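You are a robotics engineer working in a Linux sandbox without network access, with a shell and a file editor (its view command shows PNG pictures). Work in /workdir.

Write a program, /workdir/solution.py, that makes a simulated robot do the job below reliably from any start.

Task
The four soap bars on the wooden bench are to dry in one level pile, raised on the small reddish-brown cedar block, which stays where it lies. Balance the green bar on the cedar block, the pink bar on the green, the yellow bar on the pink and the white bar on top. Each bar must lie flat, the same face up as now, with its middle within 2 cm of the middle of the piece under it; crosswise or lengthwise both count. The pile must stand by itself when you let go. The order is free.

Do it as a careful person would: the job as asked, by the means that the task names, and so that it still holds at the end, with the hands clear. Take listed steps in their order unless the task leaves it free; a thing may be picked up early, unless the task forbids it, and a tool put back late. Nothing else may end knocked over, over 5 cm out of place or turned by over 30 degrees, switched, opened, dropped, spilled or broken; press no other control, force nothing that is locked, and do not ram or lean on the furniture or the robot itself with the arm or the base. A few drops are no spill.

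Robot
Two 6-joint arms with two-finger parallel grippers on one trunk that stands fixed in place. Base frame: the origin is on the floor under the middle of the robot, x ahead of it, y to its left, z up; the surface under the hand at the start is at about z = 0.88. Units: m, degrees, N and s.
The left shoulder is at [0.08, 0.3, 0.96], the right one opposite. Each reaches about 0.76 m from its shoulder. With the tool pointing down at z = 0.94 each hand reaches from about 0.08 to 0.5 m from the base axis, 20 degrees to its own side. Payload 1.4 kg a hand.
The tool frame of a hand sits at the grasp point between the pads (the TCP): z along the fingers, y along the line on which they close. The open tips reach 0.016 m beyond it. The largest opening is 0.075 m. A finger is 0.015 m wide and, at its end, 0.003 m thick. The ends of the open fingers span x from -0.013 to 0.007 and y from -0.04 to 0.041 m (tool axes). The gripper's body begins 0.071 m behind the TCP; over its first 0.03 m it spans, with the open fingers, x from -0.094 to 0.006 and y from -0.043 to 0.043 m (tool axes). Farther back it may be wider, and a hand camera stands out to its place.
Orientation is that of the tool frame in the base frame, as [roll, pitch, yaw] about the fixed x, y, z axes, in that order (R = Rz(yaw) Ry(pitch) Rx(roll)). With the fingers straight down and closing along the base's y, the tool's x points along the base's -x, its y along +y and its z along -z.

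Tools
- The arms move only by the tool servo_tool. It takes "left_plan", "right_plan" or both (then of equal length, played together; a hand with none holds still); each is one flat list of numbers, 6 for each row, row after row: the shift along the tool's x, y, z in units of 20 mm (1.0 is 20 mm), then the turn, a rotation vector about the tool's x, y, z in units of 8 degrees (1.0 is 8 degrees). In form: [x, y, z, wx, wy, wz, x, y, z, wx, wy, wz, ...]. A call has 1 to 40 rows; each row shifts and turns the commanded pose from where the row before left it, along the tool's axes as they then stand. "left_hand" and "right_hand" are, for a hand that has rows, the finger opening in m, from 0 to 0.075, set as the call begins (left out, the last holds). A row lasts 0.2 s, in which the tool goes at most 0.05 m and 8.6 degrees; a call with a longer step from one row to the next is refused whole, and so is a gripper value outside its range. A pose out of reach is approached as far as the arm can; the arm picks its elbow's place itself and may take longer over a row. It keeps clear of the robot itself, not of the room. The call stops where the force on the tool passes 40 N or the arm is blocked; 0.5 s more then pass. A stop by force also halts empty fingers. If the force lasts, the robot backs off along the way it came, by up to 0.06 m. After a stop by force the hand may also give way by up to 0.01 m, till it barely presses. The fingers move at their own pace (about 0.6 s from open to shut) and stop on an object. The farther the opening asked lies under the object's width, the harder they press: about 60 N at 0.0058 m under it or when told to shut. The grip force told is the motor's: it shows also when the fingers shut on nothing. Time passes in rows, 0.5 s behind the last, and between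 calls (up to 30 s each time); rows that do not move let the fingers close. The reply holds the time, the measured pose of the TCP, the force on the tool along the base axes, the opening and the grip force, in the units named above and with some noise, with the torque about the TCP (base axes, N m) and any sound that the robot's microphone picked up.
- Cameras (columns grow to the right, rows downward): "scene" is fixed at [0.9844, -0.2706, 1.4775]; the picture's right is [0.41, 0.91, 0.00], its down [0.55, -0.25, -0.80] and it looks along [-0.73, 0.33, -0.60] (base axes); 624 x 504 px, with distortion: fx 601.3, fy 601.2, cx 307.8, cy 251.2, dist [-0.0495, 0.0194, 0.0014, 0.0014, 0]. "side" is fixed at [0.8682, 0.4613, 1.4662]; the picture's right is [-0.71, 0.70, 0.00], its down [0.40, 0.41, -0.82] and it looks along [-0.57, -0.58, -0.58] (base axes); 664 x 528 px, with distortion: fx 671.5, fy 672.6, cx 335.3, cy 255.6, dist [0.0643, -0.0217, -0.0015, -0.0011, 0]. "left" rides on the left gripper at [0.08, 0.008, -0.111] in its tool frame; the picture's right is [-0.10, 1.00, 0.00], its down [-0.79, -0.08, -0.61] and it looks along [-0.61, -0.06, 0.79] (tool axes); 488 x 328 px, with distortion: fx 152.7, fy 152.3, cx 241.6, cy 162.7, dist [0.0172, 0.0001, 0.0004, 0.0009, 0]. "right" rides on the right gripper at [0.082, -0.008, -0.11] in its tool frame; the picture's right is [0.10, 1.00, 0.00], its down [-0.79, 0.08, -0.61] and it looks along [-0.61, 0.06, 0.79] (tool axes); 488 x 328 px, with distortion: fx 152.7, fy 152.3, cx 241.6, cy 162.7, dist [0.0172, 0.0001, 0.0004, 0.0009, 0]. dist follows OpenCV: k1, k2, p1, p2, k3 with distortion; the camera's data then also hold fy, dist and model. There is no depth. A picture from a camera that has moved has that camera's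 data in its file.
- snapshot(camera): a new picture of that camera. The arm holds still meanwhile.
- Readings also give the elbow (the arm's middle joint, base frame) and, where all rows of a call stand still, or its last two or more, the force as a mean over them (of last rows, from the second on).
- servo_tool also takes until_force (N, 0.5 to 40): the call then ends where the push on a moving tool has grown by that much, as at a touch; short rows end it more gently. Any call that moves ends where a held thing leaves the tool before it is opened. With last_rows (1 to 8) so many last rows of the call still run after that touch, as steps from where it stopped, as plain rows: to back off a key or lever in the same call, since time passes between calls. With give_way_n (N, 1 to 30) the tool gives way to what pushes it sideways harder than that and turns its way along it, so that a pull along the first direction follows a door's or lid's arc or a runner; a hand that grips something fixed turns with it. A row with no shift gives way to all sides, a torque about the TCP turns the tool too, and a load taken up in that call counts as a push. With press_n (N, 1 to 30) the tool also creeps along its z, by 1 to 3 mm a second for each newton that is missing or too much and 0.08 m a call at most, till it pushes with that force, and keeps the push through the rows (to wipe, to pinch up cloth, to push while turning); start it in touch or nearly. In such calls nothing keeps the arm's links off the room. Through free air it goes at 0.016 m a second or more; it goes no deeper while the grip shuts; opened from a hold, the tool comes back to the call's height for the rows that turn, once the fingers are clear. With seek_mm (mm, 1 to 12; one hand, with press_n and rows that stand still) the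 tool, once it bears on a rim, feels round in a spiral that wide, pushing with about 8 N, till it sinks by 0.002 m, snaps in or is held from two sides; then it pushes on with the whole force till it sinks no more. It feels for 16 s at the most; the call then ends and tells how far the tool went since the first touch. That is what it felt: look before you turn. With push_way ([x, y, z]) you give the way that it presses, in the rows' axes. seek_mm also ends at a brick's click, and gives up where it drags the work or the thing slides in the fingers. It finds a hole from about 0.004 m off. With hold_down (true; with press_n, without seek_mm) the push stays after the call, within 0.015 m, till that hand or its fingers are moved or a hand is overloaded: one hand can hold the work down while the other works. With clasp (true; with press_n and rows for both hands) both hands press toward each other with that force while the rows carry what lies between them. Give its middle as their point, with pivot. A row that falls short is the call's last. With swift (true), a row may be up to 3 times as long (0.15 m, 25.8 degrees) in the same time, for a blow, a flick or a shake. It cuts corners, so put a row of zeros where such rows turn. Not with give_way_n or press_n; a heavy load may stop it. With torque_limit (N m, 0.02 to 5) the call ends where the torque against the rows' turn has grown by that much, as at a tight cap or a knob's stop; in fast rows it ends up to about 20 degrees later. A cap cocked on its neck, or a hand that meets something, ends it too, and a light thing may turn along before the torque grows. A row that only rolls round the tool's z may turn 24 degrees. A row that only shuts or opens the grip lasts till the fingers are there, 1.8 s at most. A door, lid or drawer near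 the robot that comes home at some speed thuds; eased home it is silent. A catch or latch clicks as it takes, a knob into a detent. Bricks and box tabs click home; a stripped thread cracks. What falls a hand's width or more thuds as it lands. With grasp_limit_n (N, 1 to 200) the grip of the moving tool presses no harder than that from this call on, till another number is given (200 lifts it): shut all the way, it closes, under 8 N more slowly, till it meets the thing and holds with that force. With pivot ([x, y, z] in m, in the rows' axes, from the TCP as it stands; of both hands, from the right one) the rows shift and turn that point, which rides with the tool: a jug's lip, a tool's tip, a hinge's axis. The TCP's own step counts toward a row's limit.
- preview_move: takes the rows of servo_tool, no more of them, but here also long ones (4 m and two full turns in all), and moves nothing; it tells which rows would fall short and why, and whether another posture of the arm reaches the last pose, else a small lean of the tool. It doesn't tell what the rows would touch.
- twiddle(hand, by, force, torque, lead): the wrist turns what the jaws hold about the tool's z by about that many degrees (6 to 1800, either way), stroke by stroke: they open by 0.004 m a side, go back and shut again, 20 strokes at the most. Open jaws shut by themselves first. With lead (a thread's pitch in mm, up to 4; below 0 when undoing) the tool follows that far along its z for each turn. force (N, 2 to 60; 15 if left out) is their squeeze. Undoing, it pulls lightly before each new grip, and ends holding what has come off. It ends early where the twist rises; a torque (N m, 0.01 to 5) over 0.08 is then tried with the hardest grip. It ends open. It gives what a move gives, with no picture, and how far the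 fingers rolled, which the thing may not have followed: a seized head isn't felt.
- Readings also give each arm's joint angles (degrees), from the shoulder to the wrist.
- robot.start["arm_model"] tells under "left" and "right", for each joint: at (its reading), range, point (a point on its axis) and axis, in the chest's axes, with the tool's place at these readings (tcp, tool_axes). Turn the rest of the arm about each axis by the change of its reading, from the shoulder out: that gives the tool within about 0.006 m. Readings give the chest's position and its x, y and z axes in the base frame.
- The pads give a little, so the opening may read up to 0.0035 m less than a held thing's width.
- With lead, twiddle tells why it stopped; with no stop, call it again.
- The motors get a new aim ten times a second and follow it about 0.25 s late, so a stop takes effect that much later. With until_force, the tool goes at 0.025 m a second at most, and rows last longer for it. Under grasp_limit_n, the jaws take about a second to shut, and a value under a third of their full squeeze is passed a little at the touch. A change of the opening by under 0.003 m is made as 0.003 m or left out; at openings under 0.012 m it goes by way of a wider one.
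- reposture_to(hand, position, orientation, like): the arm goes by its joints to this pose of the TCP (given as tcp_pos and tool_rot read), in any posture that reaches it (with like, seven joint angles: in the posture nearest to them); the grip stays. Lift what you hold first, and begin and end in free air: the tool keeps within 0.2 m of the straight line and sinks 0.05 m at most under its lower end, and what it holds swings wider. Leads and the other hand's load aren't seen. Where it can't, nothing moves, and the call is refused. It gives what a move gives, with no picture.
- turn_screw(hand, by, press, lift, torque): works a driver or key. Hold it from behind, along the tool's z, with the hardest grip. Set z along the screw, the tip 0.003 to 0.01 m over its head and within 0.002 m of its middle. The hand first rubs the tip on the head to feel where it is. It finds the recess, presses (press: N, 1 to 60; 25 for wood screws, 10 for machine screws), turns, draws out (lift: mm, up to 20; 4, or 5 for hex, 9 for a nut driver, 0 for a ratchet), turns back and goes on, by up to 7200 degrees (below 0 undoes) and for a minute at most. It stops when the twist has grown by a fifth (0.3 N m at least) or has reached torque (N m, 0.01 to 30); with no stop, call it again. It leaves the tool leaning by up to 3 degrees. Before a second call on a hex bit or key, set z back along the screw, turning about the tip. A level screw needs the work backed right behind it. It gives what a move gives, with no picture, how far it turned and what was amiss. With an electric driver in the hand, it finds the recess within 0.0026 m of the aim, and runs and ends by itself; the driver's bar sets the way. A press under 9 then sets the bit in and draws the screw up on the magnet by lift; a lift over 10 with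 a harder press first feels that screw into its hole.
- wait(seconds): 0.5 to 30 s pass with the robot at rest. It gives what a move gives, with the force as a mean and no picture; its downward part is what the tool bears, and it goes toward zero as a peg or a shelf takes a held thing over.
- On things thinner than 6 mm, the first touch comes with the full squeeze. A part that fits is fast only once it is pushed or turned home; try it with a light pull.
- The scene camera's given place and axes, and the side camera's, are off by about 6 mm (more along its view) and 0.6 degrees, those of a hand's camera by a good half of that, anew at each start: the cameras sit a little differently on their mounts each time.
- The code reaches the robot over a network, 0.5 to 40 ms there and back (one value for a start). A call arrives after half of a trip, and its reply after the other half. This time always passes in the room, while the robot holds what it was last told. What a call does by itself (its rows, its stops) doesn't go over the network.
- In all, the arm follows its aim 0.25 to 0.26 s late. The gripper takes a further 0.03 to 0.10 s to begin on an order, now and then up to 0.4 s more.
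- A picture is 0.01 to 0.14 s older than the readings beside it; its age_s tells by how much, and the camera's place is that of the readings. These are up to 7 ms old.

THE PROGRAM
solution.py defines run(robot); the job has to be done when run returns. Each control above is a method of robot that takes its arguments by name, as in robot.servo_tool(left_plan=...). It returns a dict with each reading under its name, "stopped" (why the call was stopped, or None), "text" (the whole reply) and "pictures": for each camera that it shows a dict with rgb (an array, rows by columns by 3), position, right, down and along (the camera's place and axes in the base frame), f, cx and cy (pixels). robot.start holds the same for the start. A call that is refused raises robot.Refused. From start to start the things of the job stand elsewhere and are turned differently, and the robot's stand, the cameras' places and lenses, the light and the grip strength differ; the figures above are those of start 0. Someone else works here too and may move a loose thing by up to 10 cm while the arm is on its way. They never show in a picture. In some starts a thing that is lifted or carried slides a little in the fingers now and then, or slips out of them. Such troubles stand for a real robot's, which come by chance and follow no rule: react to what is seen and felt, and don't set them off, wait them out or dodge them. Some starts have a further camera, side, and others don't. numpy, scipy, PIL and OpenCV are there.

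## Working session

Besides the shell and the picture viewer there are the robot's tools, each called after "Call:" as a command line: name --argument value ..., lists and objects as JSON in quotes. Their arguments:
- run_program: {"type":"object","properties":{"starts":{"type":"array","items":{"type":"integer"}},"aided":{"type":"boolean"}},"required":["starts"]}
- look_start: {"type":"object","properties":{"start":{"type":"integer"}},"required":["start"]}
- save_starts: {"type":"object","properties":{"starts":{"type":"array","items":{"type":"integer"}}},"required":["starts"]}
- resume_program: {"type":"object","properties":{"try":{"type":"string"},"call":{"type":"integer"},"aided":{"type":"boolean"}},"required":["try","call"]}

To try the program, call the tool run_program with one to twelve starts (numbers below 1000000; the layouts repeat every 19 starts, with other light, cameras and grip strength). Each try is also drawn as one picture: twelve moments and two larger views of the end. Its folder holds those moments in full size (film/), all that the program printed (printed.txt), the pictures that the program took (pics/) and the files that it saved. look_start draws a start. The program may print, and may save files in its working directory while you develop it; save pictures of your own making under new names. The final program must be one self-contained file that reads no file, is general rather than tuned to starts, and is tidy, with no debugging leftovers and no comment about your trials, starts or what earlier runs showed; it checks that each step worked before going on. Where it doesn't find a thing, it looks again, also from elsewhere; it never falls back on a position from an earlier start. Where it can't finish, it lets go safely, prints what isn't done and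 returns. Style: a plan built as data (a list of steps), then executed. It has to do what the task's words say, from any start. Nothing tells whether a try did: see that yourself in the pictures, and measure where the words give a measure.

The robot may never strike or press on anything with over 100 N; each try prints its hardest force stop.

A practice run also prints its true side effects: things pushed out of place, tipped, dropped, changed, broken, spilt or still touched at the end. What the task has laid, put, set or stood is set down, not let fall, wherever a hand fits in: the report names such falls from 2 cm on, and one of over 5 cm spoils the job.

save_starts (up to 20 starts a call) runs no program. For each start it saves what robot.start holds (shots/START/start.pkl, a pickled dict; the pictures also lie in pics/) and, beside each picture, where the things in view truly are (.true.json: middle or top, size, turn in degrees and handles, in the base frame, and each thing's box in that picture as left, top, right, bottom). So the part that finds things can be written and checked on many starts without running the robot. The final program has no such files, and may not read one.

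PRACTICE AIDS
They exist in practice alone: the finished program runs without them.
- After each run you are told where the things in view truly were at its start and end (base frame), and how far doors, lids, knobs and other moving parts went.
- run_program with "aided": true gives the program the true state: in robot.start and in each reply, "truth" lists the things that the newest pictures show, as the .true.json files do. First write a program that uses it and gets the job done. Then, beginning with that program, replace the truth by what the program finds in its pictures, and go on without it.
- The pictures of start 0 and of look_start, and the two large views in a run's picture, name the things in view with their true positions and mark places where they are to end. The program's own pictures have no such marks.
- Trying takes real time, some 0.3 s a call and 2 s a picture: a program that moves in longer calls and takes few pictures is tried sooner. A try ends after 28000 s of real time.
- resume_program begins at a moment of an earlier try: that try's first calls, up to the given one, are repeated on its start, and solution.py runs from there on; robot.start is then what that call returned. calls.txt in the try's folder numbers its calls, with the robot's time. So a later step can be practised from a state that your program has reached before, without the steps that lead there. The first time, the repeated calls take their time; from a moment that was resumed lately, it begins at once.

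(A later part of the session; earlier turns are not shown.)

Call:
run_program --starts '[100,101,102,103,104,105,106,107,108,109]'

```text
start 100: the program ran to its end; ended at 181 s after 134 calls; force stops 0; side effects: none; picture: runs/024_start100/film.png
truly, at the start (base frame, m): soap bar middle [0.42, -0.145, 0.893], turned -180.0 degrees; cedar block middle [0.527, -0.023, 0.888], turned -62.0 degrees; soap bar middle [0.481, 0.3, 0.893], turned 90.0 degrees; soap bar middle [0.466, 0.065, 0.893], turned -180.0 degrees; soap bar middle [0.495, 0.193, 0.893], turned 90.0 degrees; folded glasses middle [0.657, 0.33, 0.901], turned -80.0 degrees; denim pocket middle [0.664, -0.367, 0.881], its own corners [[0.737, -0.446, 0.881], [0.741, -0.299, 0.881], [0.594, -0.291, 0.883], [0.59, -0.438, 0.881]], 100% lying open; iron-on patch middle [0.652, -0.52, 0.881], turned -82.0 degrees; rechargeable battery middle [0.687, 0.454, 0.901], turned -90.0 degrees; rechargeable battery middle [0.687, 0.47, 0.901], turned -90.0 degrees; battery tester test button middle [0.669, 0.09, 0.903], slid to -0.0 (shut 0.0, open 0.003); battery tester middle [0.687, 0.11, 0.896], turned -90.0 degrees; bobbin winder power switch middle [0.639, 0.575, 0.897], turned to -0.0 degrees (shut 0.0, open 50.0); leather tab middle [0.717, -0.15, 0.882], turned -85.0 degrees; laundry card middle [0.657, -0.025, 0.88], turned -90.0 degrees; thread spool middle [0.699, 0.505, 0.942], turned 90.0 degrees
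truly, at the end (base frame, m): soap bar middle [0.527, -0.023, 0.909], turned -152.0 degrees; cedar block middle [0.527, -0.023, 0.888], turned -62.0 degrees; soap bar middle [0.528, -0.024, 0.935], turned -62.0 degrees; soap bar middle [0.529, -0.023, 0.961], turned -152.0 degrees; soap bar middle [0.527, -0.024, 0.987], turned 118.0 degrees; iron-on patch middle [0.652, -0.52, 0.881], turned -82.0 degrees; folded glasses middle [0.657, 0.33, 0.901], turned -80.0 degrees; denim pocket middle [0.664, -0.367, 0.881], its own corners [[0.737, -0.446, 0.881], [0.741, -0.299, 0.881], [0.594, -0.291, 0.883], [0.59, -0.438, 0.881]], 100% lying open
truly, parts that move: battery tester test button slides from 0 (shut) to 3 (open) mm: -0 at the start, -0 to -0 on the way, -0 at the end; bobbin winder power switch turns from 0 (shut) to 50 (open) degrees: -0 at the start, -0 to -0 on the way, -0 at the end; bobbin winder spindle turns from 0 (shut) to 360 (open) degrees: -0 at the start, -0 to -0 on the way, -0 at the end
The four bars stand on the block.

start 101: the program ran to its end; ended at 167 s after 130 calls; force stops 0; side effects: none; picture: runs/024_start101/film.png
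truly, at the start (base frame, m): soap bar middle [0.53, -0.237, 0.893], turned -180.0 degrees; cedar block middle [0.506, -0.085, 0.888], turned -174.0 degrees; soap bar middle [0.562, 0.11, 0.893], turned 90.0 degrees; soap bar middle [0.402, -0.096, 0.893], turned -180.0 degrees; soap bar middle [0.467, 0.157, 0.893], turned 90.0 degrees; folded glasses middle [0.657, 0.28, 0.901], turned -80.0 degrees; denim pocket middle [0.664, -0.417, 0.881], its own corners [[0.737, -0.496, 0.881], [0.741, -0.349, 0.881], [0.594, -0.341, 0.883], [0.59, -0.488, 0.881]], 100% lying open; rechargeable battery middle [0.687, 0.404, 0.901], turned -90.0 degrees; rechargeable battery middle [0.687, 0.42, 0.901], turned -90.0 degrees; bobbin winder power switch middle [0.639, 0.525, 0.897], turned to -0.0 degrees (shut 0.0, open 50.0); laundry card middle [0.657, -0.075, 0.88], turned -90.0 degrees; bobbin winder middle [0.687, 0.471, 0.922], turned -90.0 degrees; leather tab middle [0.717, -0.2, 0.882], turned -85.0 degrees; thread spool middle [0.699, 0.455, 0.942], turned 90.0 degrees; iron-on patch middle [0.652, -0.57, 0.881], turned -82.0 degrees; battery tester test button middle [0.669, 0.04, 0.903], slid to -0.0 (shut 0.0, open 0.003)
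truly, at the end (base frame, m): soap bar middle [0.506, -0.083, 0.909], turned -174.0 degrees; cedar block middle [0.506, -0.085, 0.888], turned -174.0 degrees; soap bar middle [0.507, -0.084, 0.935], turned 96.0 degrees; soap bar middle [0.507, -0.084, 0.961], turned -174.0 degrees; soap bar middle [0.507, -0.084, 0.987], turned 5.0 degrees; bobbin winder power switch middle [0.639, 0.525, 0.897], turned to -0.0 degrees (shut 0.0, open 50.0); denim pocket middle [0.664, -0.417, 0.881], its own corners [[0.737, -0.496, 0.881], [0.741, -0.349, 0.881], [0.594, -0.341, 0.883], [0.59, -0.488, 0.881]], 100% lying open; folded glasses middle [0.657, 0.28, 0.901], turned -80.0 degrees; iron-on patch middle [0.652, -0.57, 0.881], turned -82.0 degrees
truly, parts that move: bobbin winder power switch turns from 0 (shut) to 50 (open) degrees: -0 at the start, -0 to -0 on the way, -0 at the end; battery tester test button slides from 0 (shut) to 3 (open) mm: -0 at the start, -0 to -0 on the way, -0 at the end; eyelet press lever turns from 0 (shut) to 28 (open) degrees: -0 at the start, -0 to -0 on the way, -0 at the end
The four bars stand on the block.

start 102: the program ran to its end; ended at 212 s after 163 calls; force stops 0; side effects: none; picture: runs/024_start102/film.png
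truly, at the start (base frame, m): soap bar middle [0.626, -0.142, 0.893], turned -180.0 degrees; cedar block middle [0.446, -0.057, 0.888], turned -156.0 degrees; soap bar middle [0.496, 0.248, 0.893], turned 90.0 degrees; soap bar middle [0.46, -0.235, 0.893], turned -180.0 degrees; soap bar middle [0.591, 0.098, 0.893], turned 90.0 degrees; folded glasses middle [0.707, 0.28, 0.901], turned -80.0 degrees; denim pocket middle [0.714, -0.417, 0.881], its own corners [[0.787, -0.496, 0.881], [0.791, -0.349, 0.881], [0.644, -0.341, 0.883], [0.64, -0.488, 0.881]], 100% lying open; rechargeable battery middle [0.737, 0.404, 0.901], turned -90.0 degrees; bobbin winder power switch middle [0.689, 0.525, 0.897], turned to -0.0 degrees (shut 0.0, open 50.0)
truly, at the end (base frame, m): soap bar middle [0.448, -0.055, 0.909], turned -156.0 degrees; cedar block middle [0.446, -0.057, 0.888], turned -156.0 degrees; soap bar middle [0.447, -0.057, 0.935], turned 114.0 degrees; soap bar middle [0.447, -0.056, 0.961], turned -155.0 degrees; soap bar middle [0.447, -0.058, 0.987], turned 114.0 degrees
truly, parts that move: bobbin winder power switch turns from 0 (shut) to 50 (open) degrees: -0 at the start, -0 to -0 on the way, -0 at the end; battery tester test button slides from 0 (shut) to 3 (open) mm: -0 at the start, -0 to -0 on the way, -0 at the end; eyelet press lever turns from 0 (shut) to 28 (open) degrees: -0 at the start, -0 to -0 on the way, -0 at the end; bobbin winder spindle turns from 0 (shut) to 360 (open) degrees: -0 at the start, -0 to -0 on the way, -0 at the end
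The four bars stand on the block.

start 103: the program ran to its end; ended at 201 s after 155 calls; force stops 0; side effects: none; picture: runs/024_start103/film.png
truly, at the start (base frame, m): soap bar middle [0.583, -0.192, 0.893], turned -180.0 degrees; cedar block middle [0.522, 0.071, 0.888], turned -80.0 degrees; soap bar middle [0.62, 0.141, 0.893], turned 90.0 degrees; soap bar middle [0.452, -0.236, 0.893], turned -180.0 degrees; soap bar middle [0.474, -0.087, 0.893], turned 90.0 degrees; folded glasses middle [0.707, 0.23, 0.901], turned -80.0 degrees; bobbin winder power switch middle [0.689, 0.475, 0.897], turned to -0.0 degrees (shut 0.0, open 50.0); laundry card middle [0.707, -0.125, 0.88], turned -90.0 degrees; denim pocket middle [0.714, -0.467, 0.881], its own corners [[0.787, -0.546, 0.881], [0.791, -0.399, 0.881], [0.644, -0.391, 0.883], [0.64, -0.538, 0.881]], 100% lying open
truly, at the end (base frame, m): soap bar middle [0.522, 0.071, 0.909], turned -171.0 degrees; cedar block middle [0.522, 0.071, 0.888], turned -80.0 degrees; soap bar middle [0.523, 0.071, 0.935], turned -171.0 degrees; soap bar middle [0.523, 0.072, 0.961], turned -170.0 degrees; soap bar middle [0.523, 0.071, 0.987], turned 10.0 degrees
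truly, parts that move: bobbin winder power switch turns from 0 (shut) to 50 (open) degrees: -0 at the start, -0 to -0 on the way, -0 at the end; battery tester test button slides from 0 (shut) to 3 (open) mm: -0 at the start, -0 to -0 on the way, -0 at the end; ultrasonic cleaner start button slides from 0 (shut) to 3 (open) mm: -0 at the start, -0 to -0 on the way, -0 at the end; bobbin winder spindle turns from 0 (shut) to 360 (open) degrees: -0 at the start, -0 to -0 on the way, -0 at the end; eyelet press lever turns from 0 (shut) to 28 (open) degrees: -0 at the start, -0 to -0 on the way, -0 at the end; battery drawer slides from 0 (shut) to 520 (open) mm: 0 at the start, 0 to 0 on the way, 0 at the end
The four bars stand on the block.

start 104: the program ran to its end; ended at 188 s after 152 calls; force stops 0; side effects: none; picture: runs/024_start104/film.png
truly, at the start (base frame, m): soap bar middle [0.556, -0.054, 0.893], turned -180.0 degrees; cedar block middle [0.553, 0.024, 0.888], turned -101.0 degrees; soap bar middle [0.542, 0.236, 0.893], turned 90.0 degrees; soap bar middle [0.355, -0.128, 0.893], turned -180.0 degrees; soap bar middle [0.396, 0.06, 0.893], turned 90.0 degrees; folded glasses middle [0.657, 0.28, 0.901], turned -80.0 degrees; denim pocket middle [0.664, -0.417, 0.881], its own corners [[0.737, -0.496, 0.881], [0.741, -0.349, 0.881], [0.594, -0.341, 0.883], [0.59, -0.488, 0.881]], 100% lying open; rechargeable battery middle [0.687, 0.404, 0.901], turned -90.0 degrees; rechargeable battery middle [0.687, 0.42, 0.901], turned -90.0 degrees; bobbin winder power switch middle [0.639, 0.525, 0.897], turned to -0.0 degrees (shut 0.0, open 50.0); laundry card middle [0.657, -0.075, 0.88], turned -90.0 degrees; leather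 tab middle [0.717, -0.2, 0.882], turned -85.0 degrees; bobbin winder middle [0.687, 0.471, 0.922], turned -90.0 degrees; thread spool middle [0.699, 0.455, 0.942], turned 90.0 degrees; iron-on patch middle [0.652, -0.57, 0.881], turned -82.0 degrees; battery drawer middle [0.715, -0.245, 0.723], slid to 0.0 (shut 0.0, open 0.52)
truly, at the end (base frame, m): soap bar middle [0.555, 0.023, 0.909], turned 169.0 degrees; cedar block middle [0.553, 0.024, 0.888], turned -100.0 degrees; soap bar middle [0.555, 0.023, 0.935], turned 169.0 degrees; soap bar middle [0.555, 0.024, 0.961], turned 169.0 degrees; soap bar middle [0.554, 0.022, 0.987], turned 168.0 degrees; denim pocket middle [0.664, -0.417, 0.881], its own corners [[0.737, -0.496, 0.881], [0.741, -0.349, 0.881], [0.594, -0.341, 0.883], [0.59, -0.488, 0.881]], 100% lying open
truly, parts that move: bobbin winder power switch turns from 0 (shut) to 50 (open) degrees: -0 at the start, -0 to -0 on the way, -0 at the end; battery drawer slides from 0 (shut) to 520 (open) mm: 0 at the start, 0 to 0 on the way, 0 at the end; battery tester test button slides from 0 (shut) to 3 (open) mm: -0 at the start, -0 to -0 on the way, -0 at the end; button drawer slides from 0 (shut) to 520 (open) mm: 0 at the start, 0 to 0 on the way, 0 at the end; sewing machine power switch turns from 0 (shut) to 50 (open) degrees: -0 at the start, -0 to -0 on the way, -0 at the end; label printer print button slides from 0 (shut) to 3 (open) mm: -0 at the start, -0 to -0 on the way, -0 at the end; ultrasonic cleaner start button slides from 0 (shut) to 3 (open) mm: -0 at the start, -0 to -0 on the way, -0 at the end
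Setback: the pink bar has slipped out.
The four bars stand on the block.

start 105: the program ran to its end; ended at 221 s after 160 calls; force stops 0; side effects: none; picture: runs/024_start105/film.png
truly, at the start (base frame, m): soap bar middle [0.535, -0.12, 0.893], turned -180.0 degrees; cedar block middle [0.547, -0.041, 0.888], turned -26.0 degrees; soap bar middle [0.568, 0.228, 0.893], turned 90.0 degrees; soap bar middle [0.435, -0.063, 0.893], turned -180.0 degrees; soap bar middle [0.494, 0.049, 0.893], turned 90.0 degrees; folded glasses middle [0.657, 0.28, 0.901], turned -80.0 degrees; denim pocket middle [0.664, -0.417, 0.881], its own corners [[0.737, -0.496, 0.881], [0.741, -0.349, 0.881], [0.594, -0.341, 0.883], [0.59, -0.488, 0.881]], 100% lying open; rechargeable battery middle [0.687, 0.404, 0.901], turned -90.0 degrees; rechargeable battery middle [0.687, 0.42, 0.901], turned -90.0 degrees; bobbin winder power switch middle [0.639, 0.525, 0.897], turned to -0.0 degrees (shut 0.0, open 50.0); bobbin winder middle [0.687, 0.471, 0.922], turned -90.0 degrees; laundry card middle [0.657, -0.075, 0.88], turned -90.0 degrees; thread spool middle [0.699, 0.455, 0.942], turned 90.0 degrees; leather tab middle [0.717, -0.2, 0.882], turned -85.0 degrees; iron-on patch middle [0.652, -0.57, 0.881], turned -82.0 degrees; bobbin winder spindle middle [0.692, 0.52, 0.924], turned to -0.0 degrees (shut 0.0, open 360.0)
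truly, at the end (base frame, m): soap bar middle [0.548, -0.041, 0.909], turned -117.0 degrees; cedar block middle [0.547, -0.041, 0.888], turned -26.0 degrees; soap bar middle [0.548, -0.04, 0.935], turned 153.0 degrees; soap bar middle [0.548, -0.043, 0.961], turned -117.0 degrees; soap bar middle [0.55, -0.045, 0.987], turned 153.0 degrees; denim pocket middle [0.664, -0.417, 0.881], its own corners [[0.737, -0.496, 0.881], [0.741, -0.349, 0.881], [0.594, -0.341, 0.883], [0.59, -0.488, 0.881]], 100% lying open; folded glasses middle [0.657, 0.28, 0.901], turned -80.0 degrees; iron-on patch middle [0.652, -0.57, 0.881], turned -82.0 degrees; rechargeable battery middle [0.687, 0.42, 0.901], turned -90.0 degrees
truly, parts that move: bobbin winder power switch turns from 0 (shut) to 50 (open) degrees: -0 at the start, -0 to -0 on the way, -0 at the end; bobbin winder spindle turns from 0 (shut) to 360 (open) degrees: -0 at the start, -0 to -0 on the way, -0 at the end; battery tester test button slides from 0 (shut) to 3 (open) mm: -0 at the start, -0 to -0 on the way, -0 at the end; ultrasonic cleaner start button slides from 0 (shut) to 3 (open) mm: -0 at the start, -0 to -0 on the way, -0 at the end; eyelet press lever turns from 0 (shut) to 28 (open) degrees: -0 at the start, -0 to -0 on the way, -0 at the end; label printer print button slides from 0 (shut) to 3 (open) mm: -0 at the start, -0 to -0 on the way, -0 at the end
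The four bars stand on the block.

start 106: the program ran to its end; ended at 185 s after 132 calls; force stops 0; side effects: none; picture: runs/024_start106/film.png
truly, at the start (base frame, m): soap bar middle [0.621, -0.178, 0.893], turned -180.0 degrees; cedar block middle [0.589, 0.019, 0.888], turned 135.0 degrees; soap bar middle [0.51, 0.169, 0.893], turned 90.0 degrees; soap bar middle [0.416, -0.192, 0.893], turned -180.0 degrees; soap bar middle [0.462, 0.072, 0.893], turned 90.0 degrees; folded glasses middle [0.707, 0.28, 0.901], turned -80.0 degrees; denim pocket middle [0.714, -0.417, 0.881], its own corners [[0.787, -0.496, 0.881], [0.791, -0.349, 0.881], [0.644, -0.341, 0.883], [0.64, -0.488, 0.881]], 100% lying open; rechargeable battery middle [0.737, 0.404, 0.901], turned -90.0 degrees; bobbin winder power switch middle [0.689, 0.525, 0.897], turned to -0.0 degrees (shut 0.0, open 50.0); rechargeable battery middle [0.737, 0.42, 0.901], turned -90.0 degrees
truly, at the end (base frame, m): soap bar middle [0.594, 0.022, 0.909], turned -134.0 degrees; cedar block middle [0.589, 0.019, 0.888], turned 135.0 degrees; soap bar middle [0.593, 0.02, 0.935], turned 136.0 degrees; soap bar middle [0.595, 0.021, 0.961], turned -134.0 degrees; soap bar middle [0.593, 0.019, 0.987], turned 136.0 degrees
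truly, parts that move: bobbin winder power switch turns from 0 (shut) to 50 (open) degrees: -0 at the start, -0 to -0 on the way, -0 at the end; battery tester test button slides from 0 (shut) to 3 (open) mm: -0 at the start, -0 to -0 on the way, -0 at the end; eyelet press lever turns from 0 (shut) to 28 (open) degrees: -0 at the start, -0 to -0 on the way, -0 at the end; ultrasonic cleaner start button slides from 0 (shut) to 3 (open) mm: -0 at the start, -0 to -0 on the way, -0 at the end; battery drawer slides from 0 (shut) to 520 (open) mm: 0 at the start, 0 to 0 on the way, 0 at the end; button drawer slides from 0 (shut) to 520 (open) mm: 0 at the start, 0 to 0 on the way, 0 at the end
The four bars stand on the block.

start 107: the program ran to its end; ended at 204 s after 153 calls; force stops 0; side effects: none; picture: runs/024_start107/film.png
truly, at the start (base frame, m): soap bar middle [0.494, -0.209, 0.893], turned -180.0 degrees; cedar block middle [0.568, -0.007, 0.888], turned 124.0 degrees; soap bar middle [0.591, 0.116, 0.893], turned 90.0 degrees; soap bar middle [0.401, -0.007, 0.893], turned -180.0 degrees; soap bar middle [0.472, 0.147, 0.893], turned 90.0 degrees; folded glasses middle [0.657, 0.28, 0.901], turned -80.0 degrees; denim pocket middle [0.664, -0.417, 0.881], its own corners [[0.737, -0.496, 0.881], [0.741, -0.349, 0.881], [0.594, -0.341, 0.883], [0.59, -0.488, 0.881]], 100% lying open; rechargeable battery middle [0.687, 0.404, 0.901], turned -90.0 degrees; rechargeable battery middle [0.687, 0.42, 0.901], turned -90.0 degrees; bobbin winder power switch middle [0.639, 0.525, 0.897], turned to -0.0 degrees (shut 0.0, open 50.0); laundry card middle [0.657, -0.075, 0.88], turned -90.0 degrees; bobbin winder middle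 [0.687, 0.471, 0.922], turned -90.0 degrees; leather tab middle [0.717, -0.2, 0.882], turned -85.0 degrees; thread spool middle [0.699, 0.455, 0.942], turned 90.0 degrees; iron-on patch middle [0.652, -0.57, 0.881], turned -82.0 degrees; bobbin winder spindle middle [0.692, 0.52, 0.924], turned to -0.0 degrees (shut 0.0, open 360.0)
truly, at the end (base frame, m): soap bar middle [0.569, -0.005, 0.909], turned -146.0 degrees; cedar block middle [0.568, -0.007, 0.888], turned 124.0 degrees; soap bar middle [0.57, -0.006, 0.935], turned 124.0 degrees; soap bar middle [0.57, -0.007, 0.961], turned -146.0 degrees; soap bar middle [0.569, -0.007, 0.987], turned 124.0 degrees; bobbin winder power switch middle [0.639, 0.525, 0.897], turned to -0.0 degrees (shut 0.0, open 50.0); denim pocket middle [0.664, -0.417, 0.881], its own corners [[0.737, -0.496, 0.881], [0.741, -0.349, 0.881], [0.594, -0.341, 0.883], [0.59, -0.488, 0.881]], 100% lying open; iron-on patch middle [0.652, -0.57, 0.881], turned -82.0 degrees; folded glasses middle [0.657, 0.28, 0.901], turned -80.0 degrees
truly, parts that move: bobbin winder power switch turns from 0 (shut) to 50 (open) degrees: -0 at the start, -0 to -0 on the way, -0 at the end; bobbin winder spindle turns from 0 (shut) to 360 (open) degrees: -0 at the start, -0 to -0 on the way, -0 at the end; battery tester test button slides from 0 (shut) to 3 (open) mm: -0 at the start, -0 to -0 on the way, -0 at the end; eyelet press lever turns from 0 (shut) to 28 (open) degrees: -0 at the start, -0 to -0 on the way, -0 at the end; ultrasonic cleaner start button slides from 0 (shut) to 3 (open) mm: -0 at the start, -0 to -0 on the way, -0 at the end
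The four bars stand on the block.

start 108: the program ran to its end; ended at 201 s after 156 calls; force stops 0; side effects: none; picture: runs/024_start108/film.png
truly, at the start (base frame, m): soap bar middle [0.49, -0.266, 0.893], turned -180.0 degrees; cedar block middle [0.454, 0.042, 0.888], turned 31.0 degrees; soap bar middle [0.598, 0.145, 0.893], turned 90.0 degrees; soap bar middle [0.471, -0.074, 0.893], turned -180.0 degrees; soap bar middle [0.428, 0.175, 0.893], turned 90.0 degrees; folded glasses middle [0.657, 0.28, 0.901], turned -80.0 degrees; denim pocket middle [0.664, -0.417, 0.881], its own corners [[0.737, -0.496, 0.881], [0.741, -0.349, 0.881], [0.594, -0.341, 0.883], [0.59, -0.488, 0.881]], 100% lying open; rechargeable battery middle [0.687, 0.404, 0.901], turned -90.0 degrees; rechargeable battery middle [0.687, 0.42, 0.901], turned -90.0 degrees; bobbin winder power switch middle [0.639, 0.525, 0.897], turned to -0.0 degrees (shut 0.0, open 50.0); laundry card middle [0.657, -0.075, 0.88], turned -90.0 degrees; leather tab middle [0.717, -0.2, 0.882], turned -85.0 degrees; bobbin winder middle [0.687, 0.471, 0.922], turned -90.0 degrees; thread spool middle [0.699, 0.455, 0.942], turned 90.0 degrees; iron-on patch middle [0.652, -0.57, 0.881], turned -82.0 degrees; battery drawer middle [0.715, -0.245, 0.723], slid to 0.0 (shut 0.0, open 0.52)
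truly, at the end (base frame, m): soap bar middle [0.455, 0.043, 0.909], turned -149.0 degrees; cedar block middle [0.454, 0.042, 0.888], turned 30.0 degrees; soap bar middle [0.455, 0.042, 0.935], turned 121.0 degrees; soap bar middle [0.455, 0.044, 0.961], turned -148.0 degrees; soap bar middle [0.455, 0.042, 0.987], turned 122.0 degrees; denim pocket middle [0.664, -0.417, 0.881], its own corners [[0.737, -0.496, 0.881], [0.741, -0.349, 0.881], [0.594, -0.341, 0.883], [0.59, -0.488, 0.881]], 100% lying open
truly, parts that move: bobbin winder power switch turns from 0 (shut) to 50 (open) degrees: -0 at the start, -0 to -0 on the way, -0 at the end; battery drawer slides from 0 (shut) to 520 (open) mm: 0 at the start, 0 to 0 on the way, 0 at the end; battery tester test button slides from 0 (shut) to 3 (open) mm: -0 at the start, -0 to -0 on the way, -0 at the end; button drawer slides from 0 (shut) to 520 (open) mm: 0 at the start, 0 to 0 on the way, 0 at the end; ultrasonic cleaner start button slides from 0 (shut) to 3 (open) mm: -0 at the start, -0 to -0 on the way, -0 at the end; eyelet press lever turns from 0 (shut) to 28 (open) degrees: -0 at the start, -0 to -0 on the way, -0 at the end
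The four bars stand on the block.

start 109: the program ran to its end; ended at 171 s after 128 calls; force stops 0; side effects: none; picture: runs/024_start109/film.png
truly, at the start (base frame, m): soap bar middle [0.6, -0.16, 0.893], turned -180.0 degrees; cedar block middle [0.554, -0.03, 0.888], turned 168.0 degrees; soap bar middle [0.474, 0.151, 0.893], turned 90.0 degrees; soap bar middle [0.479, -0.211, 0.893], turned -180.0 degrees; soap bar middle [0.444, 0.019, 0.893], turned 90.0 degrees; folded glasses middle [0.657, 0.28, 0.901], turned -80.0 degrees; denim pocket middle [0.664, -0.417, 0.881], its own corners [[0.737, -0.496, 0.881], [0.741, -0.349, 0.881], [0.594, -0.341, 0.883], [0.59, -0.488, 0.881]], 100% lying open; rechargeable battery middle [0.687, 0.404, 0.901], turned -90.0 degrees; rechargeable battery middle [0.687, 0.42, 0.901], turned -90.0 degrees; bobbin winder power switch middle [0.639, 0.525, 0.897], turned to -0.0 degrees (shut 0.0, open 50.0); laundry card middle [0.657, -0.075, 0.88], turned -90.0 degrees; bobbin winder middle [0.687, 0.471, 0.922], turned -90.0 degrees; leather tab middle [0.717, -0.2, 0.882], turned -85.0 degrees; thread spool middle [0.699, 0.455, 0.942], turned 90.0 degrees; iron-on patch middle [0.652, -0.57, 0.881], turned -82.0 degrees; bobbin winder spindle middle [0.692, 0.52, 0.924], turned to -0.0 degrees (shut 0.0, open 360.0)
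truly, at the end (base frame, m): soap bar middle [0.556, -0.03, 0.909], turned 168.0 degrees; cedar block middle [0.554, -0.03, 0.888], turned 168.0 degrees; soap bar middle [0.557, -0.031, 0.935], turned 167.0 degrees; soap bar middle [0.553, -0.029, 0.961], turned 169.0 degrees; soap bar middle [0.555, -0.029, 0.987], turned 168.0 degrees; denim pocket middle [0.664, -0.417, 0.881], its own corners [[0.737, -0.496, 0.881], [0.741, -0.349, 0.881], [0.594, -0.341, 0.883], [0.59, -0.488, 0.881]], 100% lying open; iron-on patch middle [0.652, -0.57, 0.881], turned -82.0 degrees
truly, parts that move: bobbin winder power switch turns from 0 (shut) to 50 (open) degrees: -0 at the start, -0 to -0 on the way, -0 at the end; bobbin winder spindle turns from 0 (shut) to 360 (open) degrees: -0 at the start, -0 to -0 on the way, -0 at the end; battery tester test button slides from 0 (shut) to 3 (open) mm: -0 at the start, -0 to -0 on the way, -0 at the end; eyelet press lever turns from 0 (shut) to 28 (open) degrees: -0 at the start, -0 to -0 on the way, -0 at the end; ultrasonic cleaner start button slides from 0 (shut) to 3 (open) mm: -0 at the start, -0 to -0 on the way, -0 at the end
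The four bars stand on the block.
```

Call:
run_program --starts '[110,111,112,113,114,115,116,117,118]'

```text
start 110: the program ran to its end; ended at 154 s after 127 calls; force stops 0; side effects: none; picture: runs/025_start110/film.png
truly, at the start (base frame, m): soap bar middle [0.528, -0.165, 0.893], turned -180.0 degrees; cedar block middle [0.586, 0.095, 0.888], turned 63.0 degrees; soap bar middle [0.471, 0.071, 0.893], turned 90.0 degrees; soap bar middle [0.517, -0.086, 0.893], turned -180.0 degrees; soap bar middle [0.47, 0.197, 0.893], turned 90.0 degrees; folded glasses middle [0.657, 0.28, 0.901], turned -80.0 degrees; denim pocket middle [0.664, -0.417, 0.881], its own corners [[0.737, -0.496, 0.881], [0.741, -0.349, 0.881], [0.594, -0.341, 0.883], [0.59, -0.488, 0.881]], 100% lying open; rechargeable battery middle [0.687, 0.404, 0.901], turned -90.0 degrees; rechargeable battery middle [0.687, 0.42, 0.901], turned -90.0 degrees; bobbin winder power switch middle [0.639, 0.525, 0.897], turned to -0.0 degrees (shut 0.0, open 50.0); laundry card middle [0.657, -0.075, 0.88], turned -90.0 degrees; bobbin winder middle [0.687, 0.471, 0.922], turned -90.0 degrees; leather tab middle [0.717, -0.2, 0.882], turned -85.0 degrees; thread spool middle [0.699, 0.455, 0.942], turned 90.0 degrees; iron-on patch middle [0.652, -0.57, 0.881], turned -82.0 degrees; battery tester test button middle [0.669, 0.04, 0.903], slid to -0.0 (shut 0.0, open 0.003)
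truly, at the end (base frame, m): soap bar middle [0.585, 0.096, 0.909], turned -115.0 degrees; cedar block middle [0.586, 0.095, 0.888], turned 63.0 degrees; soap bar middle [0.587, 0.096, 0.935], turned 154.0 degrees; soap bar middle [0.589, 0.095, 0.961], turned 154.0 degrees; soap bar middle [0.591, 0.092, 0.987], turned 153.0 degrees; bobbin winder power switch middle [0.639, 0.525, 0.897], turned to -0.0 degrees (shut 0.0, open 50.0); folded glasses middle [0.657, 0.28, 0.901], turned -80.0 degrees; denim pocket middle [0.664, -0.417, 0.881], its own corners [[0.737, -0.496, 0.881], [0.741, -0.349, 0.881], [0.594, -0.341, 0.883], [0.59, -0.488, 0.881]], 100% lying open; rechargeable battery middle [0.687, 0.42, 0.901], turned -90.0 degrees
truly, parts that move: bobbin winder power switch turns from 0 (shut) to 50 (open) degrees: -0 at the start, -0 to -0 on the way, -0 at the end; battery tester test button slides from 0 (shut) to 3 (open) mm: -0 at the start, -0 to -0 on the way, -0 at the end; eyelet press lever turns from 0 (shut) to 28 (open) degrees: -0 at the start, -0 to -0 on the way, -0 at the end; ultrasonic cleaner start button slides from 0 (shut) to 3 (open) mm: -0 at the start, -0 to -0 on the way, -0 at the end
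The four bars stand on the block.

start 111: the program ran to its end; ended at 241 s after 191 calls; force stops 0; side effects: none; picture: runs/025_start111/film.png
truly, at the start (base frame, m): soap bar middle [0.564, -0.097, 0.893], turned -180.0 degrees; cedar block middle [0.602, 0.029, 0.888], turned -85.0 degrees; soap bar middle [0.512, 0.088, 0.893], turned 90.0 degrees; soap bar middle [0.371, -0.175, 0.893], turned -180.0 degrees; soap bar middle [0.401, 0.245, 0.893], turned 90.0 degrees; folded glasses middle [0.657, 0.28, 0.901], turned -80.0 degrees; denim pocket middle [0.664, -0.417, 0.881], its own corners [[0.737, -0.496, 0.881], [0.741, -0.349, 0.881], [0.594, -0.341, 0.883], [0.59, -0.488, 0.881]], 100% lying open; rechargeable battery middle [0.687, 0.404, 0.901], turned -90.0 degrees; rechargeable battery middle [0.687, 0.42, 0.901], turned -90.0 degrees; bobbin winder power switch middle [0.639, 0.525, 0.897], turned to -0.0 degrees (shut 0.0, open 50.0); laundry card middle [0.657, -0.075, 0.88], turned -90.0 degrees; leather tab middle [0.717, -0.2, 0.882], turned -85.0 degrees; bobbin winder middle [0.687, 0.471, 0.922], turned -90.0 degrees; thread spool middle [0.699, 0.455, 0.942], turned 90.0 degrees; iron-on patch middle [0.652, -0.57, 0.881], turned -82.0 degrees; battery drawer middle [0.715, -0.245, 0.723], slid to 0.0 (shut 0.0, open 0.52)
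truly, at the end (base frame, m): soap bar middle [0.604, 0.029, 0.909], turned -175.0 degrees; cedar block middle [0.602, 0.029, 0.888], turned -85.0 degrees; soap bar middle [0.603, 0.029, 0.935], turned -175.0 degrees; soap bar middle [0.602, 0.027, 0.961], turned -175.0 degrees; soap bar middle [0.602, 0.029, 0.987], turned -175.0 degrees; bobbin winder power switch middle [0.639, 0.525, 0.897], turned to -0.0 degrees (shut 0.0, open 50.0)
truly, parts that move: bobbin winder power switch turns from 0 (shut) to 50 (open) degrees: -0 at the start, -0 to -0 on the way, -0 at the end; battery drawer slides from 0 (shut) to 520 (open) mm: 0 at the start, 0 to 0 on the way, 0 at the end; battery tester test button slides from 0 (shut) to 3 (open) mm: -0 at the start, -0 to -0 on the way, -0 at the end; button drawer slides from 0 (shut) to 520 (open) mm: 0 at the start, 0 to 0 on the way, 0 at the end; eyelet press lever turns from 0 (shut) to 28 (open) degrees: -0 at the start, -0 to -0 on the way, -0 at the end; ultrasonic cleaner start button slides from 0 (shut) to 3 (open) mm: -0 at the start, -0 to -0 on the way, -0 at the end; bobbin winder spindle turns from 0 (shut) to 360 (open) degrees: -0 at the start, -0 to -0 on the way, -0 at the end
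Setback: the pink bar cannot be set down as it is held.
Setback: the yellow bar has slipped out.
The four bars stand on the block.

start 112: the program ran to its end; ended at 197 s after 154 calls; force stops 0; side effects: none; picture: runs/025_start112/film.png
truly, at the start (base frame, m): soap bar middle [0.581, -0.217, 0.893], turned -180.0 degrees; cedar block middle [0.473, 0.137, 0.888], turned -56.0 degrees; soap bar middle [0.518, 0.262, 0.893], turned 90.0 degrees; soap bar middle [0.416, -0.075, 0.893], turned -180.0 degrees; soap bar middle [0.595, 0.219, 0.893], turned 90.0 degrees; folded glasses middle [0.707, 0.33, 0.901], turned -80.0 degrees; denim pocket middle [0.714, -0.367, 0.881], its own corners [[0.787, -0.446, 0.881], [0.791, -0.299, 0.881], [0.644, -0.291, 0.883], [0.64, -0.438, 0.881]], 100% lying open
truly, at the end (base frame, m): soap bar middle [0.474, 0.137, 0.909], turned -146.0 degrees; cedar block middle [0.473, 0.137, 0.888], turned -56.0 degrees; soap bar middle [0.474, 0.137, 0.935], turned -145.0 degrees; soap bar middle [0.474, 0.136, 0.961], turned 124.0 degrees; soap bar middle [0.474, 0.136, 0.987], turned 125.0 degrees
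truly, parts that move: battery tester test button slides from 0 (shut) to 3 (open) mm: -0 at the start, -0 to -0 on the way, -0 at the end; bobbin winder power switch turns from 0 (shut) to 50 (open) degrees: -0 at the start, -0 to -0 on the way, -0 at the end; bobbin winder spindle turns from 0 (shut) to 360 (open) degrees: -0 at the start, -0 to -0 on the way, -0 at the end; eyelet press lever turns from 0 (shut) to 28 (open) degrees: -0 at the start, -0 to -0 on the way, -0 at the end; patch press heat dial turns from 0 (shut) to 180 (open) degrees: 0 at the start, 0 to 0 on the way, 0 at the end; battery drawer slides from 0 (shut) to 520 (open) mm: 0 at the start, 0 to 0 on the way, 0 at the end
The four bars stand on the block.

start 113: the program ran to its end; ended at 157 s after 132 calls; force stops 0; side effects: none; picture: runs/025_start113/film.png
truly, at the start (base frame, m): soap bar middle [0.5, -0.137, 0.893], turned -180.0 degrees; cedar block middle [0.471, 0.035, 0.888], turned 54.0 degrees; soap bar middle [0.572, 0.09, 0.893], turned 90.0 degrees; soap bar middle [0.359, -0.064, 0.893], turned -180.0 degrees; soap bar middle [0.382, 0.276, 0.893], turned 90.0 degrees; folded glasses middle [0.657, 0.33, 0.901], turned -80.0 degrees; denim pocket middle [0.664, -0.367, 0.881], its own corners [[0.737, -0.446, 0.881], [0.741, -0.299, 0.881], [0.594, -0.291, 0.883], [0.59, -0.438, 0.881]], 100% lying open; iron-on patch middle [0.652, -0.52, 0.881], turned -82.0 degrees; rechargeable battery middle [0.687, 0.454, 0.901], turned -90.0 degrees; rechargeable battery middle [0.687, 0.47, 0.901], turned -90.0 degrees; battery tester test button middle [0.669, 0.09, 0.903], slid to -0.0 (shut 0.0, open 0.003); battery tester middle [0.687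, 0.11, 0.896], turned -90.0 degrees; bobbin winder power switch middle [0.639, 0.575, 0.897], turned to -0.0 degrees (shut 0.0, open 50.0); leather tab middle [0.717, -0.15, 0.882], turned -85.0 degrees; thread spool middle [0.699, 0.505, 0.942], turned 90.0 degrees; laundry card middle [0.657, -0.025, 0.88], turned -90.0 degrees
truly, at the end (base frame, m): soap bar middle [0.472, 0.036, 0.909], turned -127.0 degrees; cedar block middle [0.471, 0.035, 0.888], turned 54.0 degrees; soap bar middle [0.471, 0.035, 0.935], turned 143.0 degrees; soap bar middle [0.471, 0.034, 0.961], turned 143.0 degrees; soap bar middle [0.472, 0.034, 0.987], turned 144.0 degrees; bobbin winder power switch middle [0.639, 0.575, 0.897], turned to -0.0 degrees (shut 0.0, open 50.0); folded glasses middle [0.657, 0.33, 0.901], turned -80.0 degrees; iron-on patch middle [0.652, -0.52, 0.881], turned -82.0 degrees; denim pocket middle [0.664, -0.367, 0.881], its own corners [[0.737, -0.446, 0.881], [0.741, -0.299, 0.881], [0.594, -0.291, 0.883], [0.59, -0.438, 0.881]], 100% lying open
truly, parts that move: battery tester test button slides from 0 (shut) to 3 (open) mm: -0 at the start, -0 to -0 on the way, -0 at the end; bobbin winder power switch turns from 0 (shut) to 50 (open) degrees: -0 at the start, -0 to -0 on the way, -0 at the end; eyelet press lever turns from 0 (shut) to 28 (open) degrees: -0 at the start, -0 to -0 on the way, -0 at the end; ultrasonic cleaner start button slides from 0 (shut) to 3 (open) mm: -0 at the start, -0 to -0 on the way, -0 at the end; battery drawer slides from 0 (shut) to 520 (open) mm: 0 at the start, 0 to 0 on the way, 0 at the end; bobbin winder spindle turns from 0 (shut) to 360 (open) degrees: -0 at the start, -0 to -0 on the way, -0 at the end
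The four bars stand on the block.

start 114: the program ran to its end; ended at 166 s after 126 calls; force stops 0; side effects: none; picture: runs/025_start114/film.png
truly, at the start (base frame, m): soap bar middle [0.563, -0.094, 0.893], turned -180.0 degrees; cedar block middle [0.461, -0.017, 0.888], turned 22.0 degrees; soap bar middle [0.464, 0.245, 0.893], turned 90.0 degrees; soap bar middle [0.406, -0.228, 0.893], turned -180.0 degrees; soap bar middle [0.542, 0.021, 0.893], turned 90.0 degrees; folded glasses middle [0.657, 0.28, 0.901], turned -80.0 degrees; denim pocket middle [0.664, -0.417, 0.881], its own corners [[0.737, -0.496, 0.881], [0.741, -0.349, 0.881], [0.594, -0.341, 0.883], [0.59, -0.488, 0.881]], 100% lying open; rechargeable battery middle [0.687, 0.404, 0.901], turned -90.0 degrees; rechargeable battery middle [0.687, 0.42, 0.901], turned -90.0 degrees; bobbin winder power switch middle [0.639, 0.525, 0.897], turned to -0.0 degrees (shut 0.0, open 50.0); laundry card middle [0.657, -0.075, 0.88], turned -90.0 degrees; bobbin winder middle [0.687, 0.471, 0.922], turned -90.0 degrees; leather tab middle [0.717, -0.2, 0.882], turned -85.0 degrees; thread spool middle [0.699, 0.455, 0.942], turned 90.0 degrees; iron-on patch middle [0.652, -0.57, 0.881], turned -82.0 degrees; bobbin winder spindle middle [0.692, 0.52, 0.924], turned to -0.0 degrees (shut 0.0, open 360.0)
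truly, at the end (base frame, m): soap bar middle [0.463, -0.016, 0.909], turned -157.0 degrees; cedar block middle [0.461, -0.017, 0.888], turned 22.0 degrees; soap bar middle [0.462, -0.017, 0.935], turned 112.0 degrees; soap bar middle [0.462, -0.018, 0.961], turned -158.0 degrees; soap bar middle [0.464, -0.019, 0.987], turned 113.0 degrees; bobbin winder power switch middle [0.639, 0.525, 0.897], turned to -0.0 degrees (shut 0.0, open 50.0); denim pocket middle [0.664, -0.417, 0.881], its own corners [[0.737, -0.496, 0.881], [0.741, -0.349, 0.881], [0.594, -0.341, 0.883], [0.59, -0.488, 0.881]], 100% lying open; iron-on patch middle [0.652, -0.57, 0.881], turned -82.0 degrees; folded glasses middle [0.657, 0.28, 0.901], turned -80.0 degrees; spare bobbin middle [0.657, 0.6, 0.886], turned 90.0 degrees; rechargeable battery middle [0.687, 0.42, 0.901], turned -90.0 degrees; bobbin winder middle [0.687, 0.471, 0.922], turned -90.0 degrees; rechargeable battery middle [0.687, 0.404, 0.901], turned -90.0 degrees
truly, parts that move: bobbin winder power switch turns from 0 (shut) to 50 (open) degrees: -0 at the start, -0 to -0 on the way, -0 at the end; bobbin winder spindle turns from 0 (shut) to 360 (open) degrees: -0 at the start, -0 to -0 on the way, -0 at the end; battery tester test button slides from 0 (shut) to 3 (open) mm: -0 at the start, -0 to -0 on the way, -0 at the end; eyelet press lever turns from 0 (shut) to 28 (open) degrees: -0 at the start, -0 to -0 on the way, -0 at the end; ultrasonic cleaner start button slides from 0 (shut) to 3 (open) mm: -0 at the start, -0 to -0 on the way, -0 at the end
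The four bars stand on the block.

start 115: the program ran to its end; ended at 215 s after 186 calls; force stops 0; side effects: none; picture: runs/025_start115/film.png
truly, at the start (base frame, m): soap bar middle [0.528, -0.224, 0.893], turned -180.0 degrees; cedar block middle [0.584, 0.098, 0.888], turned 3.0 degrees; soap bar middle [0.511, 0.084, 0.893], turned 90.0 degrees; soap bar middle [0.55, -0.069, 0.893], turned -180.0 degrees; soap bar middle [0.391, 0.17, 0.893], turned 90.0 degrees; folded glasses middle [0.657, 0.28, 0.901], turned -80.0 degrees; denim pocket middle [0.664, -0.417, 0.881], its own corners [[0.737, -0.496, 0.881], [0.741, -0.349, 0.881], [0.594, -0.341, 0.883], [0.59, -0.488, 0.881]], 100% lying open; rechargeable battery middle [0.687, 0.404, 0.901], turned -90.0 degrees; rechargeable battery middle [0.687, 0.42, 0.901], turned -90.0 degrees; bobbin winder power switch middle [0.639, 0.525, 0.897], turned to -0.0 degrees (shut 0.0, open 50.0); laundry card middle [0.657, -0.075, 0.88], turned -90.0 degrees; leather tab middle [0.717, -0.2, 0.882], turned -85.0 degrees; bobbin winder middle [0.687, 0.471, 0.922], turned -90.0 degrees; thread spool middle [0.699, 0.455, 0.942], turned 90.0 degrees; iron-on patch middle [0.652, -0.57, 0.881], turned -82.0 degrees; battery tester test button middle [0.669, 0.04, 0.903], slid to -0.0 (shut 0.0, open 0.003)
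truly, at the end (base frame, m): soap bar middle [0.587, 0.1, 0.909], turned -176.0 degrees; cedar block middle [0.584, 0.098, 0.888], turned 3.0 degrees; soap bar middle [0.587, 0.099, 0.935], turned -177.0 degrees; soap bar middle [0.587, 0.099, 0.961], turned -176.0 degrees; soap bar middle [0.586, 0.097, 0.987], turned -177.0 degrees; bobbin winder power switch middle [0.639, 0.525, 0.897], turned to -0.0 degrees (shut 0.0, open 50.0)
truly, parts that move: bobbin winder power switch turns from 0 (shut) to 50 (open) degrees: -0 at the start, -0 to -0 on the way, -0 at the end; battery tester test button slides from 0 (shut) to 3 (open) mm: -0 at the start, -0 to -0 on the way, -0 at the end; eyelet press lever turns from 0 (shut) to 28 (open) degrees: -0 at the start, -0 to -0 on the way, -0 at the end
The four bars stand on the block.

start 116: the program ran to its end; ended at 187 s after 159 calls; force stops 0; side effects: none; picture: runs/025_start116/film.png
truly, at the start (base frame, m): soap bar middle [0.531, -0.251, 0.893], turned -180.0 degrees; cedar block middle [0.491, -0.081, 0.888], turned -180.0 degrees; soap bar middle [0.558, 0.075, 0.893], turned 90.0 degrees; soap bar middle [0.475, -0.161, 0.893], turned -180.0 degrees; soap bar middle [0.395, 0.024, 0.893], turned 90.0 degrees; folded glasses middle [0.657, 0.23, 0.901], turned -80.0 degrees; bobbin winder power switch middle [0.639, 0.475, 0.897], turned to -0.0 degrees (shut 0.0, open 50.0); rechargeable battery middle [0.687, 0.354, 0.901], turned -90.0 degrees; rechargeable battery middle [0.687, 0.37, 0.901], turned -90.0 degrees; laundry card middle [0.657, -0.125, 0.88], turned -90.0 degrees; denim pocket middle [0.664, -0.467, 0.881], its own corners [[0.737, -0.546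, 0.881], [0.741, -0.399, 0.881], [0.594, -0.391, 0.883], [0.59, -0.538, 0.881]], 100% lying open; bobbin winder middle [0.687, 0.421, 0.922], turned -90.0 degrees; thread spool middle [0.699, 0.405, 0.942], turned 90.0 degrees; leather tab middle [0.717, -0.25, 0.882], turned -85.0 degrees; bobbin winder spindle middle [0.692, 0.47, 0.924], turned to -0.0 degrees (shut 0.0, open 360.0); spare bobbin middle [0.657, 0.55, 0.886], turned 90.0 degrees
truly, at the end (base frame, m): soap bar middle [0.491, -0.081, 0.909], turned -179.0 degrees; cedar block middle [0.491, -0.081, 0.888], turned -180.0 degrees; soap bar middle [0.49, -0.082, 0.935], turned -179.0 degrees; soap bar middle [0.491, -0.079, 0.961], turned -178.0 degrees; soap bar middle [0.49, -0.081, 0.987], turned 1.0 degrees; bobbin winder power switch middle [0.639, 0.475, 0.897], turned to -0.0 degrees (shut 0.0, open 50.0); denim pocket middle [0.664, -0.467, 0.881], its own corners [[0.737, -0.546, 0.881], [0.741, -0.399, 0.881], [0.594, -0.391, 0.883], [0.59, -0.538, 0.881]], 100% lying open
truly, parts that move: bobbin winder power switch turns from 0 (shut) to 50 (open) degrees: -0 at the start, -0 to -0 on the way, -0 at the end; bobbin winder spindle turns from 0 (shut) to 360 (open) degrees: -0 at the start, -0 to -0 on the way, -0 at the end; battery tester test button slides from 0 (shut) to 3 (open) mm: -0 at the start, -0 to -0 on the way, -0 at the end; eyelet press lever turns from 0 (shut) to 28 (open) degrees: -0 at the start, -0 to -0 on the way, -0 at the end
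The four bars stand on the block.

start 117: the program ran to its end; ended at 209 s after 164 calls; force stops 0; side effects: none; picture: runs/025_start117/film.png
truly, at the start (base frame, m): soap bar middle [0.56, -0.172, 0.893], turned -180.0 degrees; cedar block middle [0.501, 0.052, 0.888], turned 178.0 degrees; soap bar middle [0.557, 0.192, 0.893], turned 90.0 degrees; soap bar middle [0.534, -0.074, 0.893], turned -180.0 degrees; soap bar middle [0.44, 0.198, 0.893], turned 90.0 degrees; folded glasses middle [0.657, 0.28, 0.901], turned -80.0 degrees; denim pocket middle [0.664, -0.417, 0.881], its own corners [[0.737, -0.496, 0.881], [0.741, -0.349, 0.881], [0.594, -0.341, 0.883], [0.59, -0.488, 0.881]], 100% lying open; rechargeable battery middle [0.687, 0.404, 0.901], turned -90.0 degrees; rechargeable battery middle [0.687, 0.42, 0.901], turned -90.0 degrees; bobbin winder power switch middle [0.639, 0.525, 0.897], turned to -0.0 degrees (shut 0.0, open 50.0); laundry card middle [0.657, -0.075, 0.88], turned -90.0 degrees; bobbin winder middle [0.687, 0.471, 0.922], turned -90.0 degrees; leather tab middle [0.717, -0.2, 0.882], turned -85.0 degrees; thread spool middle [0.699, 0.455, 0.942], turned 90.0 degrees; iron-on patch middle [0.652, -0.57, 0.881], turned -82.0 degrees; battery drawer middle [0.715, -0.245, 0.723], slid to 0.0 (shut 0.0, open 0.52)
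truly, at the end (base frame, m): soap bar middle [0.502, 0.054, 0.909], turned 179.0 degrees; cedar block middle [0.501, 0.052, 0.888], turned 178.0 degrees; soap bar middle [0.501, 0.054, 0.935], turned 179.0 degrees; soap bar middle [0.501, 0.053, 0.961], turned 179.0 degrees; soap bar middle [0.501, 0.051, 0.987], turned 179.0 degrees; denim pocket middle [0.664, -0.417, 0.881], its own corners [[0.737, -0.496, 0.881], [0.741, -0.349, 0.881], [0.594, -0.341, 0.883], [0.59, -0.488, 0.881]], 100% lying open
truly, parts that move: bobbin winder power switch turns from 0 (shut) to 50 (open) degrees: -0 at the start, -0 to -0 on the way, -0 at the end; battery drawer slides from 0 (shut) to 520 (open) mm: 0 at the start, 0 to 0 on the way, 0 at the end; battery tester test button slides from 0 (shut) to 3 (open) mm: -0 at the start, -0 to -0 on the way, -0 at the end; button drawer slides from 0 (shut) to 520 (open) mm: 0 at the start, 0 to 0 on the way, 0 at the end; ultrasonic cleaner start button slides from 0 (shut) to 3 (open) mm: -0 at the start, -0 to -0 on the way, -0 at the end; eyelet press lever turns from 0 (shut) to 28 (open) degrees: -0 at the start, -0 to -0 on the way, -0 at the end; bobbin winder spindle turns from 0 (shut) to 360 (open) degrees: -0 at the start, -0 to -0 on the way, -0 at the end
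The four bars stand on the block.

start 118: the program ran to its end; ended at 164 s after 126 calls; force stops 0; side effects: none; picture: runs/025_start118/film.png
truly, at the start (base frame, m): soap bar middle [0.582, -0.171, 0.893], turned -180.0 degrees; cedar block middle [0.557, -0.001, 0.888], turned -61.0 degrees; soap bar middle [0.431, 0.165, 0.893], turned 90.0 degrees; soap bar middle [0.422, -0.169, 0.893], turned -180.0 degrees; soap bar middle [0.366, 0.099, 0.893], turned 90.0 degrees; folded glasses middle [0.657, 0.28, 0.901], turned -80.0 degrees; denim pocket middle [0.664, -0.417, 0.881], its own corners [[0.737, -0.496, 0.881], [0.741, -0.349, 0.881], [0.594, -0.341, 0.883], [0.59, -0.488, 0.881]], 100% lying open; rechargeable battery middle [0.687, 0.404, 0.901], turned -90.0 degrees; rechargeable battery middle [0.687, 0.42, 0.901], turned -90.0 degrees; bobbin winder power switch middle [0.639, 0.525, 0.897], turned to -0.0 degrees (shut 0.0, open 50.0); laundry card middle [0.657, -0.075, 0.88], turned -90.0 degrees; leather tab middle [0.717, -0.2, 0.882], turned -85.0 degrees; bobbin winder middle [0.687, 0.471, 0.922], turned -90.0 degrees; thread spool middle [0.699, 0.455, 0.942], turned 90.0 degrees; iron-on patch middle [0.652, -0.57, 0.881], turned -82.0 degrees; bobbin winder spindle middle [0.692, 0.52, 0.924], turned to -0.0 degrees (shut 0.0, open 360.0)
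truly, at the end (base frame, m): soap bar middle [0.557, 0.0, 0.909], turned -151.0 degrees; cedar block middle [0.557, -0.001, 0.888], turned -61.0 degrees; soap bar middle [0.558, -0.001, 0.935], turned 118.0 degrees; soap bar middle [0.558, 0.0, 0.961], turned -151.0 degrees; soap bar middle [0.558, 0.0, 0.987], turned 28.0 degrees; bobbin winder power switch middle [0.639, 0.525, 0.897], turned to -0.0 degrees (shut 0.0, open 50.0); denim pocket middle [0.664, -0.417, 0.881], its own corners [[0.737, -0.496, 0.881], [0.741, -0.349, 0.881], [0.594, -0.341, 0.883], [0.59, -0.488, 0.881]], 100% lying open; iron-on patch middle [0.652, -0.57, 0.881], turned -82.0 degrees
truly, parts that move: bobbin winder power switch turns from 0 (shut) to 50 (open) degrees: -0 at the start, -0 to -0 on the way, -0 at the end; bobbin winder spindle turns from 0 (shut) to 360 (open) degrees: -0 at the start, -0 to -0 on the way, -0 at the end; battery tester test button slides from 0 (shut) to 3 (open) mm: -0 at the start, -0 to -0 on the way, -0 at the end; eyelet press lever turns from 0 (shut) to 28 (open) degrees: -0 at the start, -0 to -0 on the way, -0 at the end; ultrasonic cleaner start button slides from 0 (shut) to 3 (open) mm: -0 at the start, -0 to -0 on the way, -0 at the end
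The four bars stand on the block.
```

```bash
cd /workdir; ls runs/024_start100 runs/024_start100/film; ls runs/024_start100/pics | tail -6
```

```text
runs/024_start100:
calls.txt
film
film.png
pics
printed.txt
solution.py

runs/024_start100/film:
00_0s.png
01_14s.png
02_30s.png
03_48s.png
04_55s.png
05_75s.png
06_93s.png
07_110s.png
08_123s.png
09_150s.png
10_166s.png
11_181s.png
149_side.json
149_side.png
152_scene.json
152_scene.png
153_side.json
153_side.png
```

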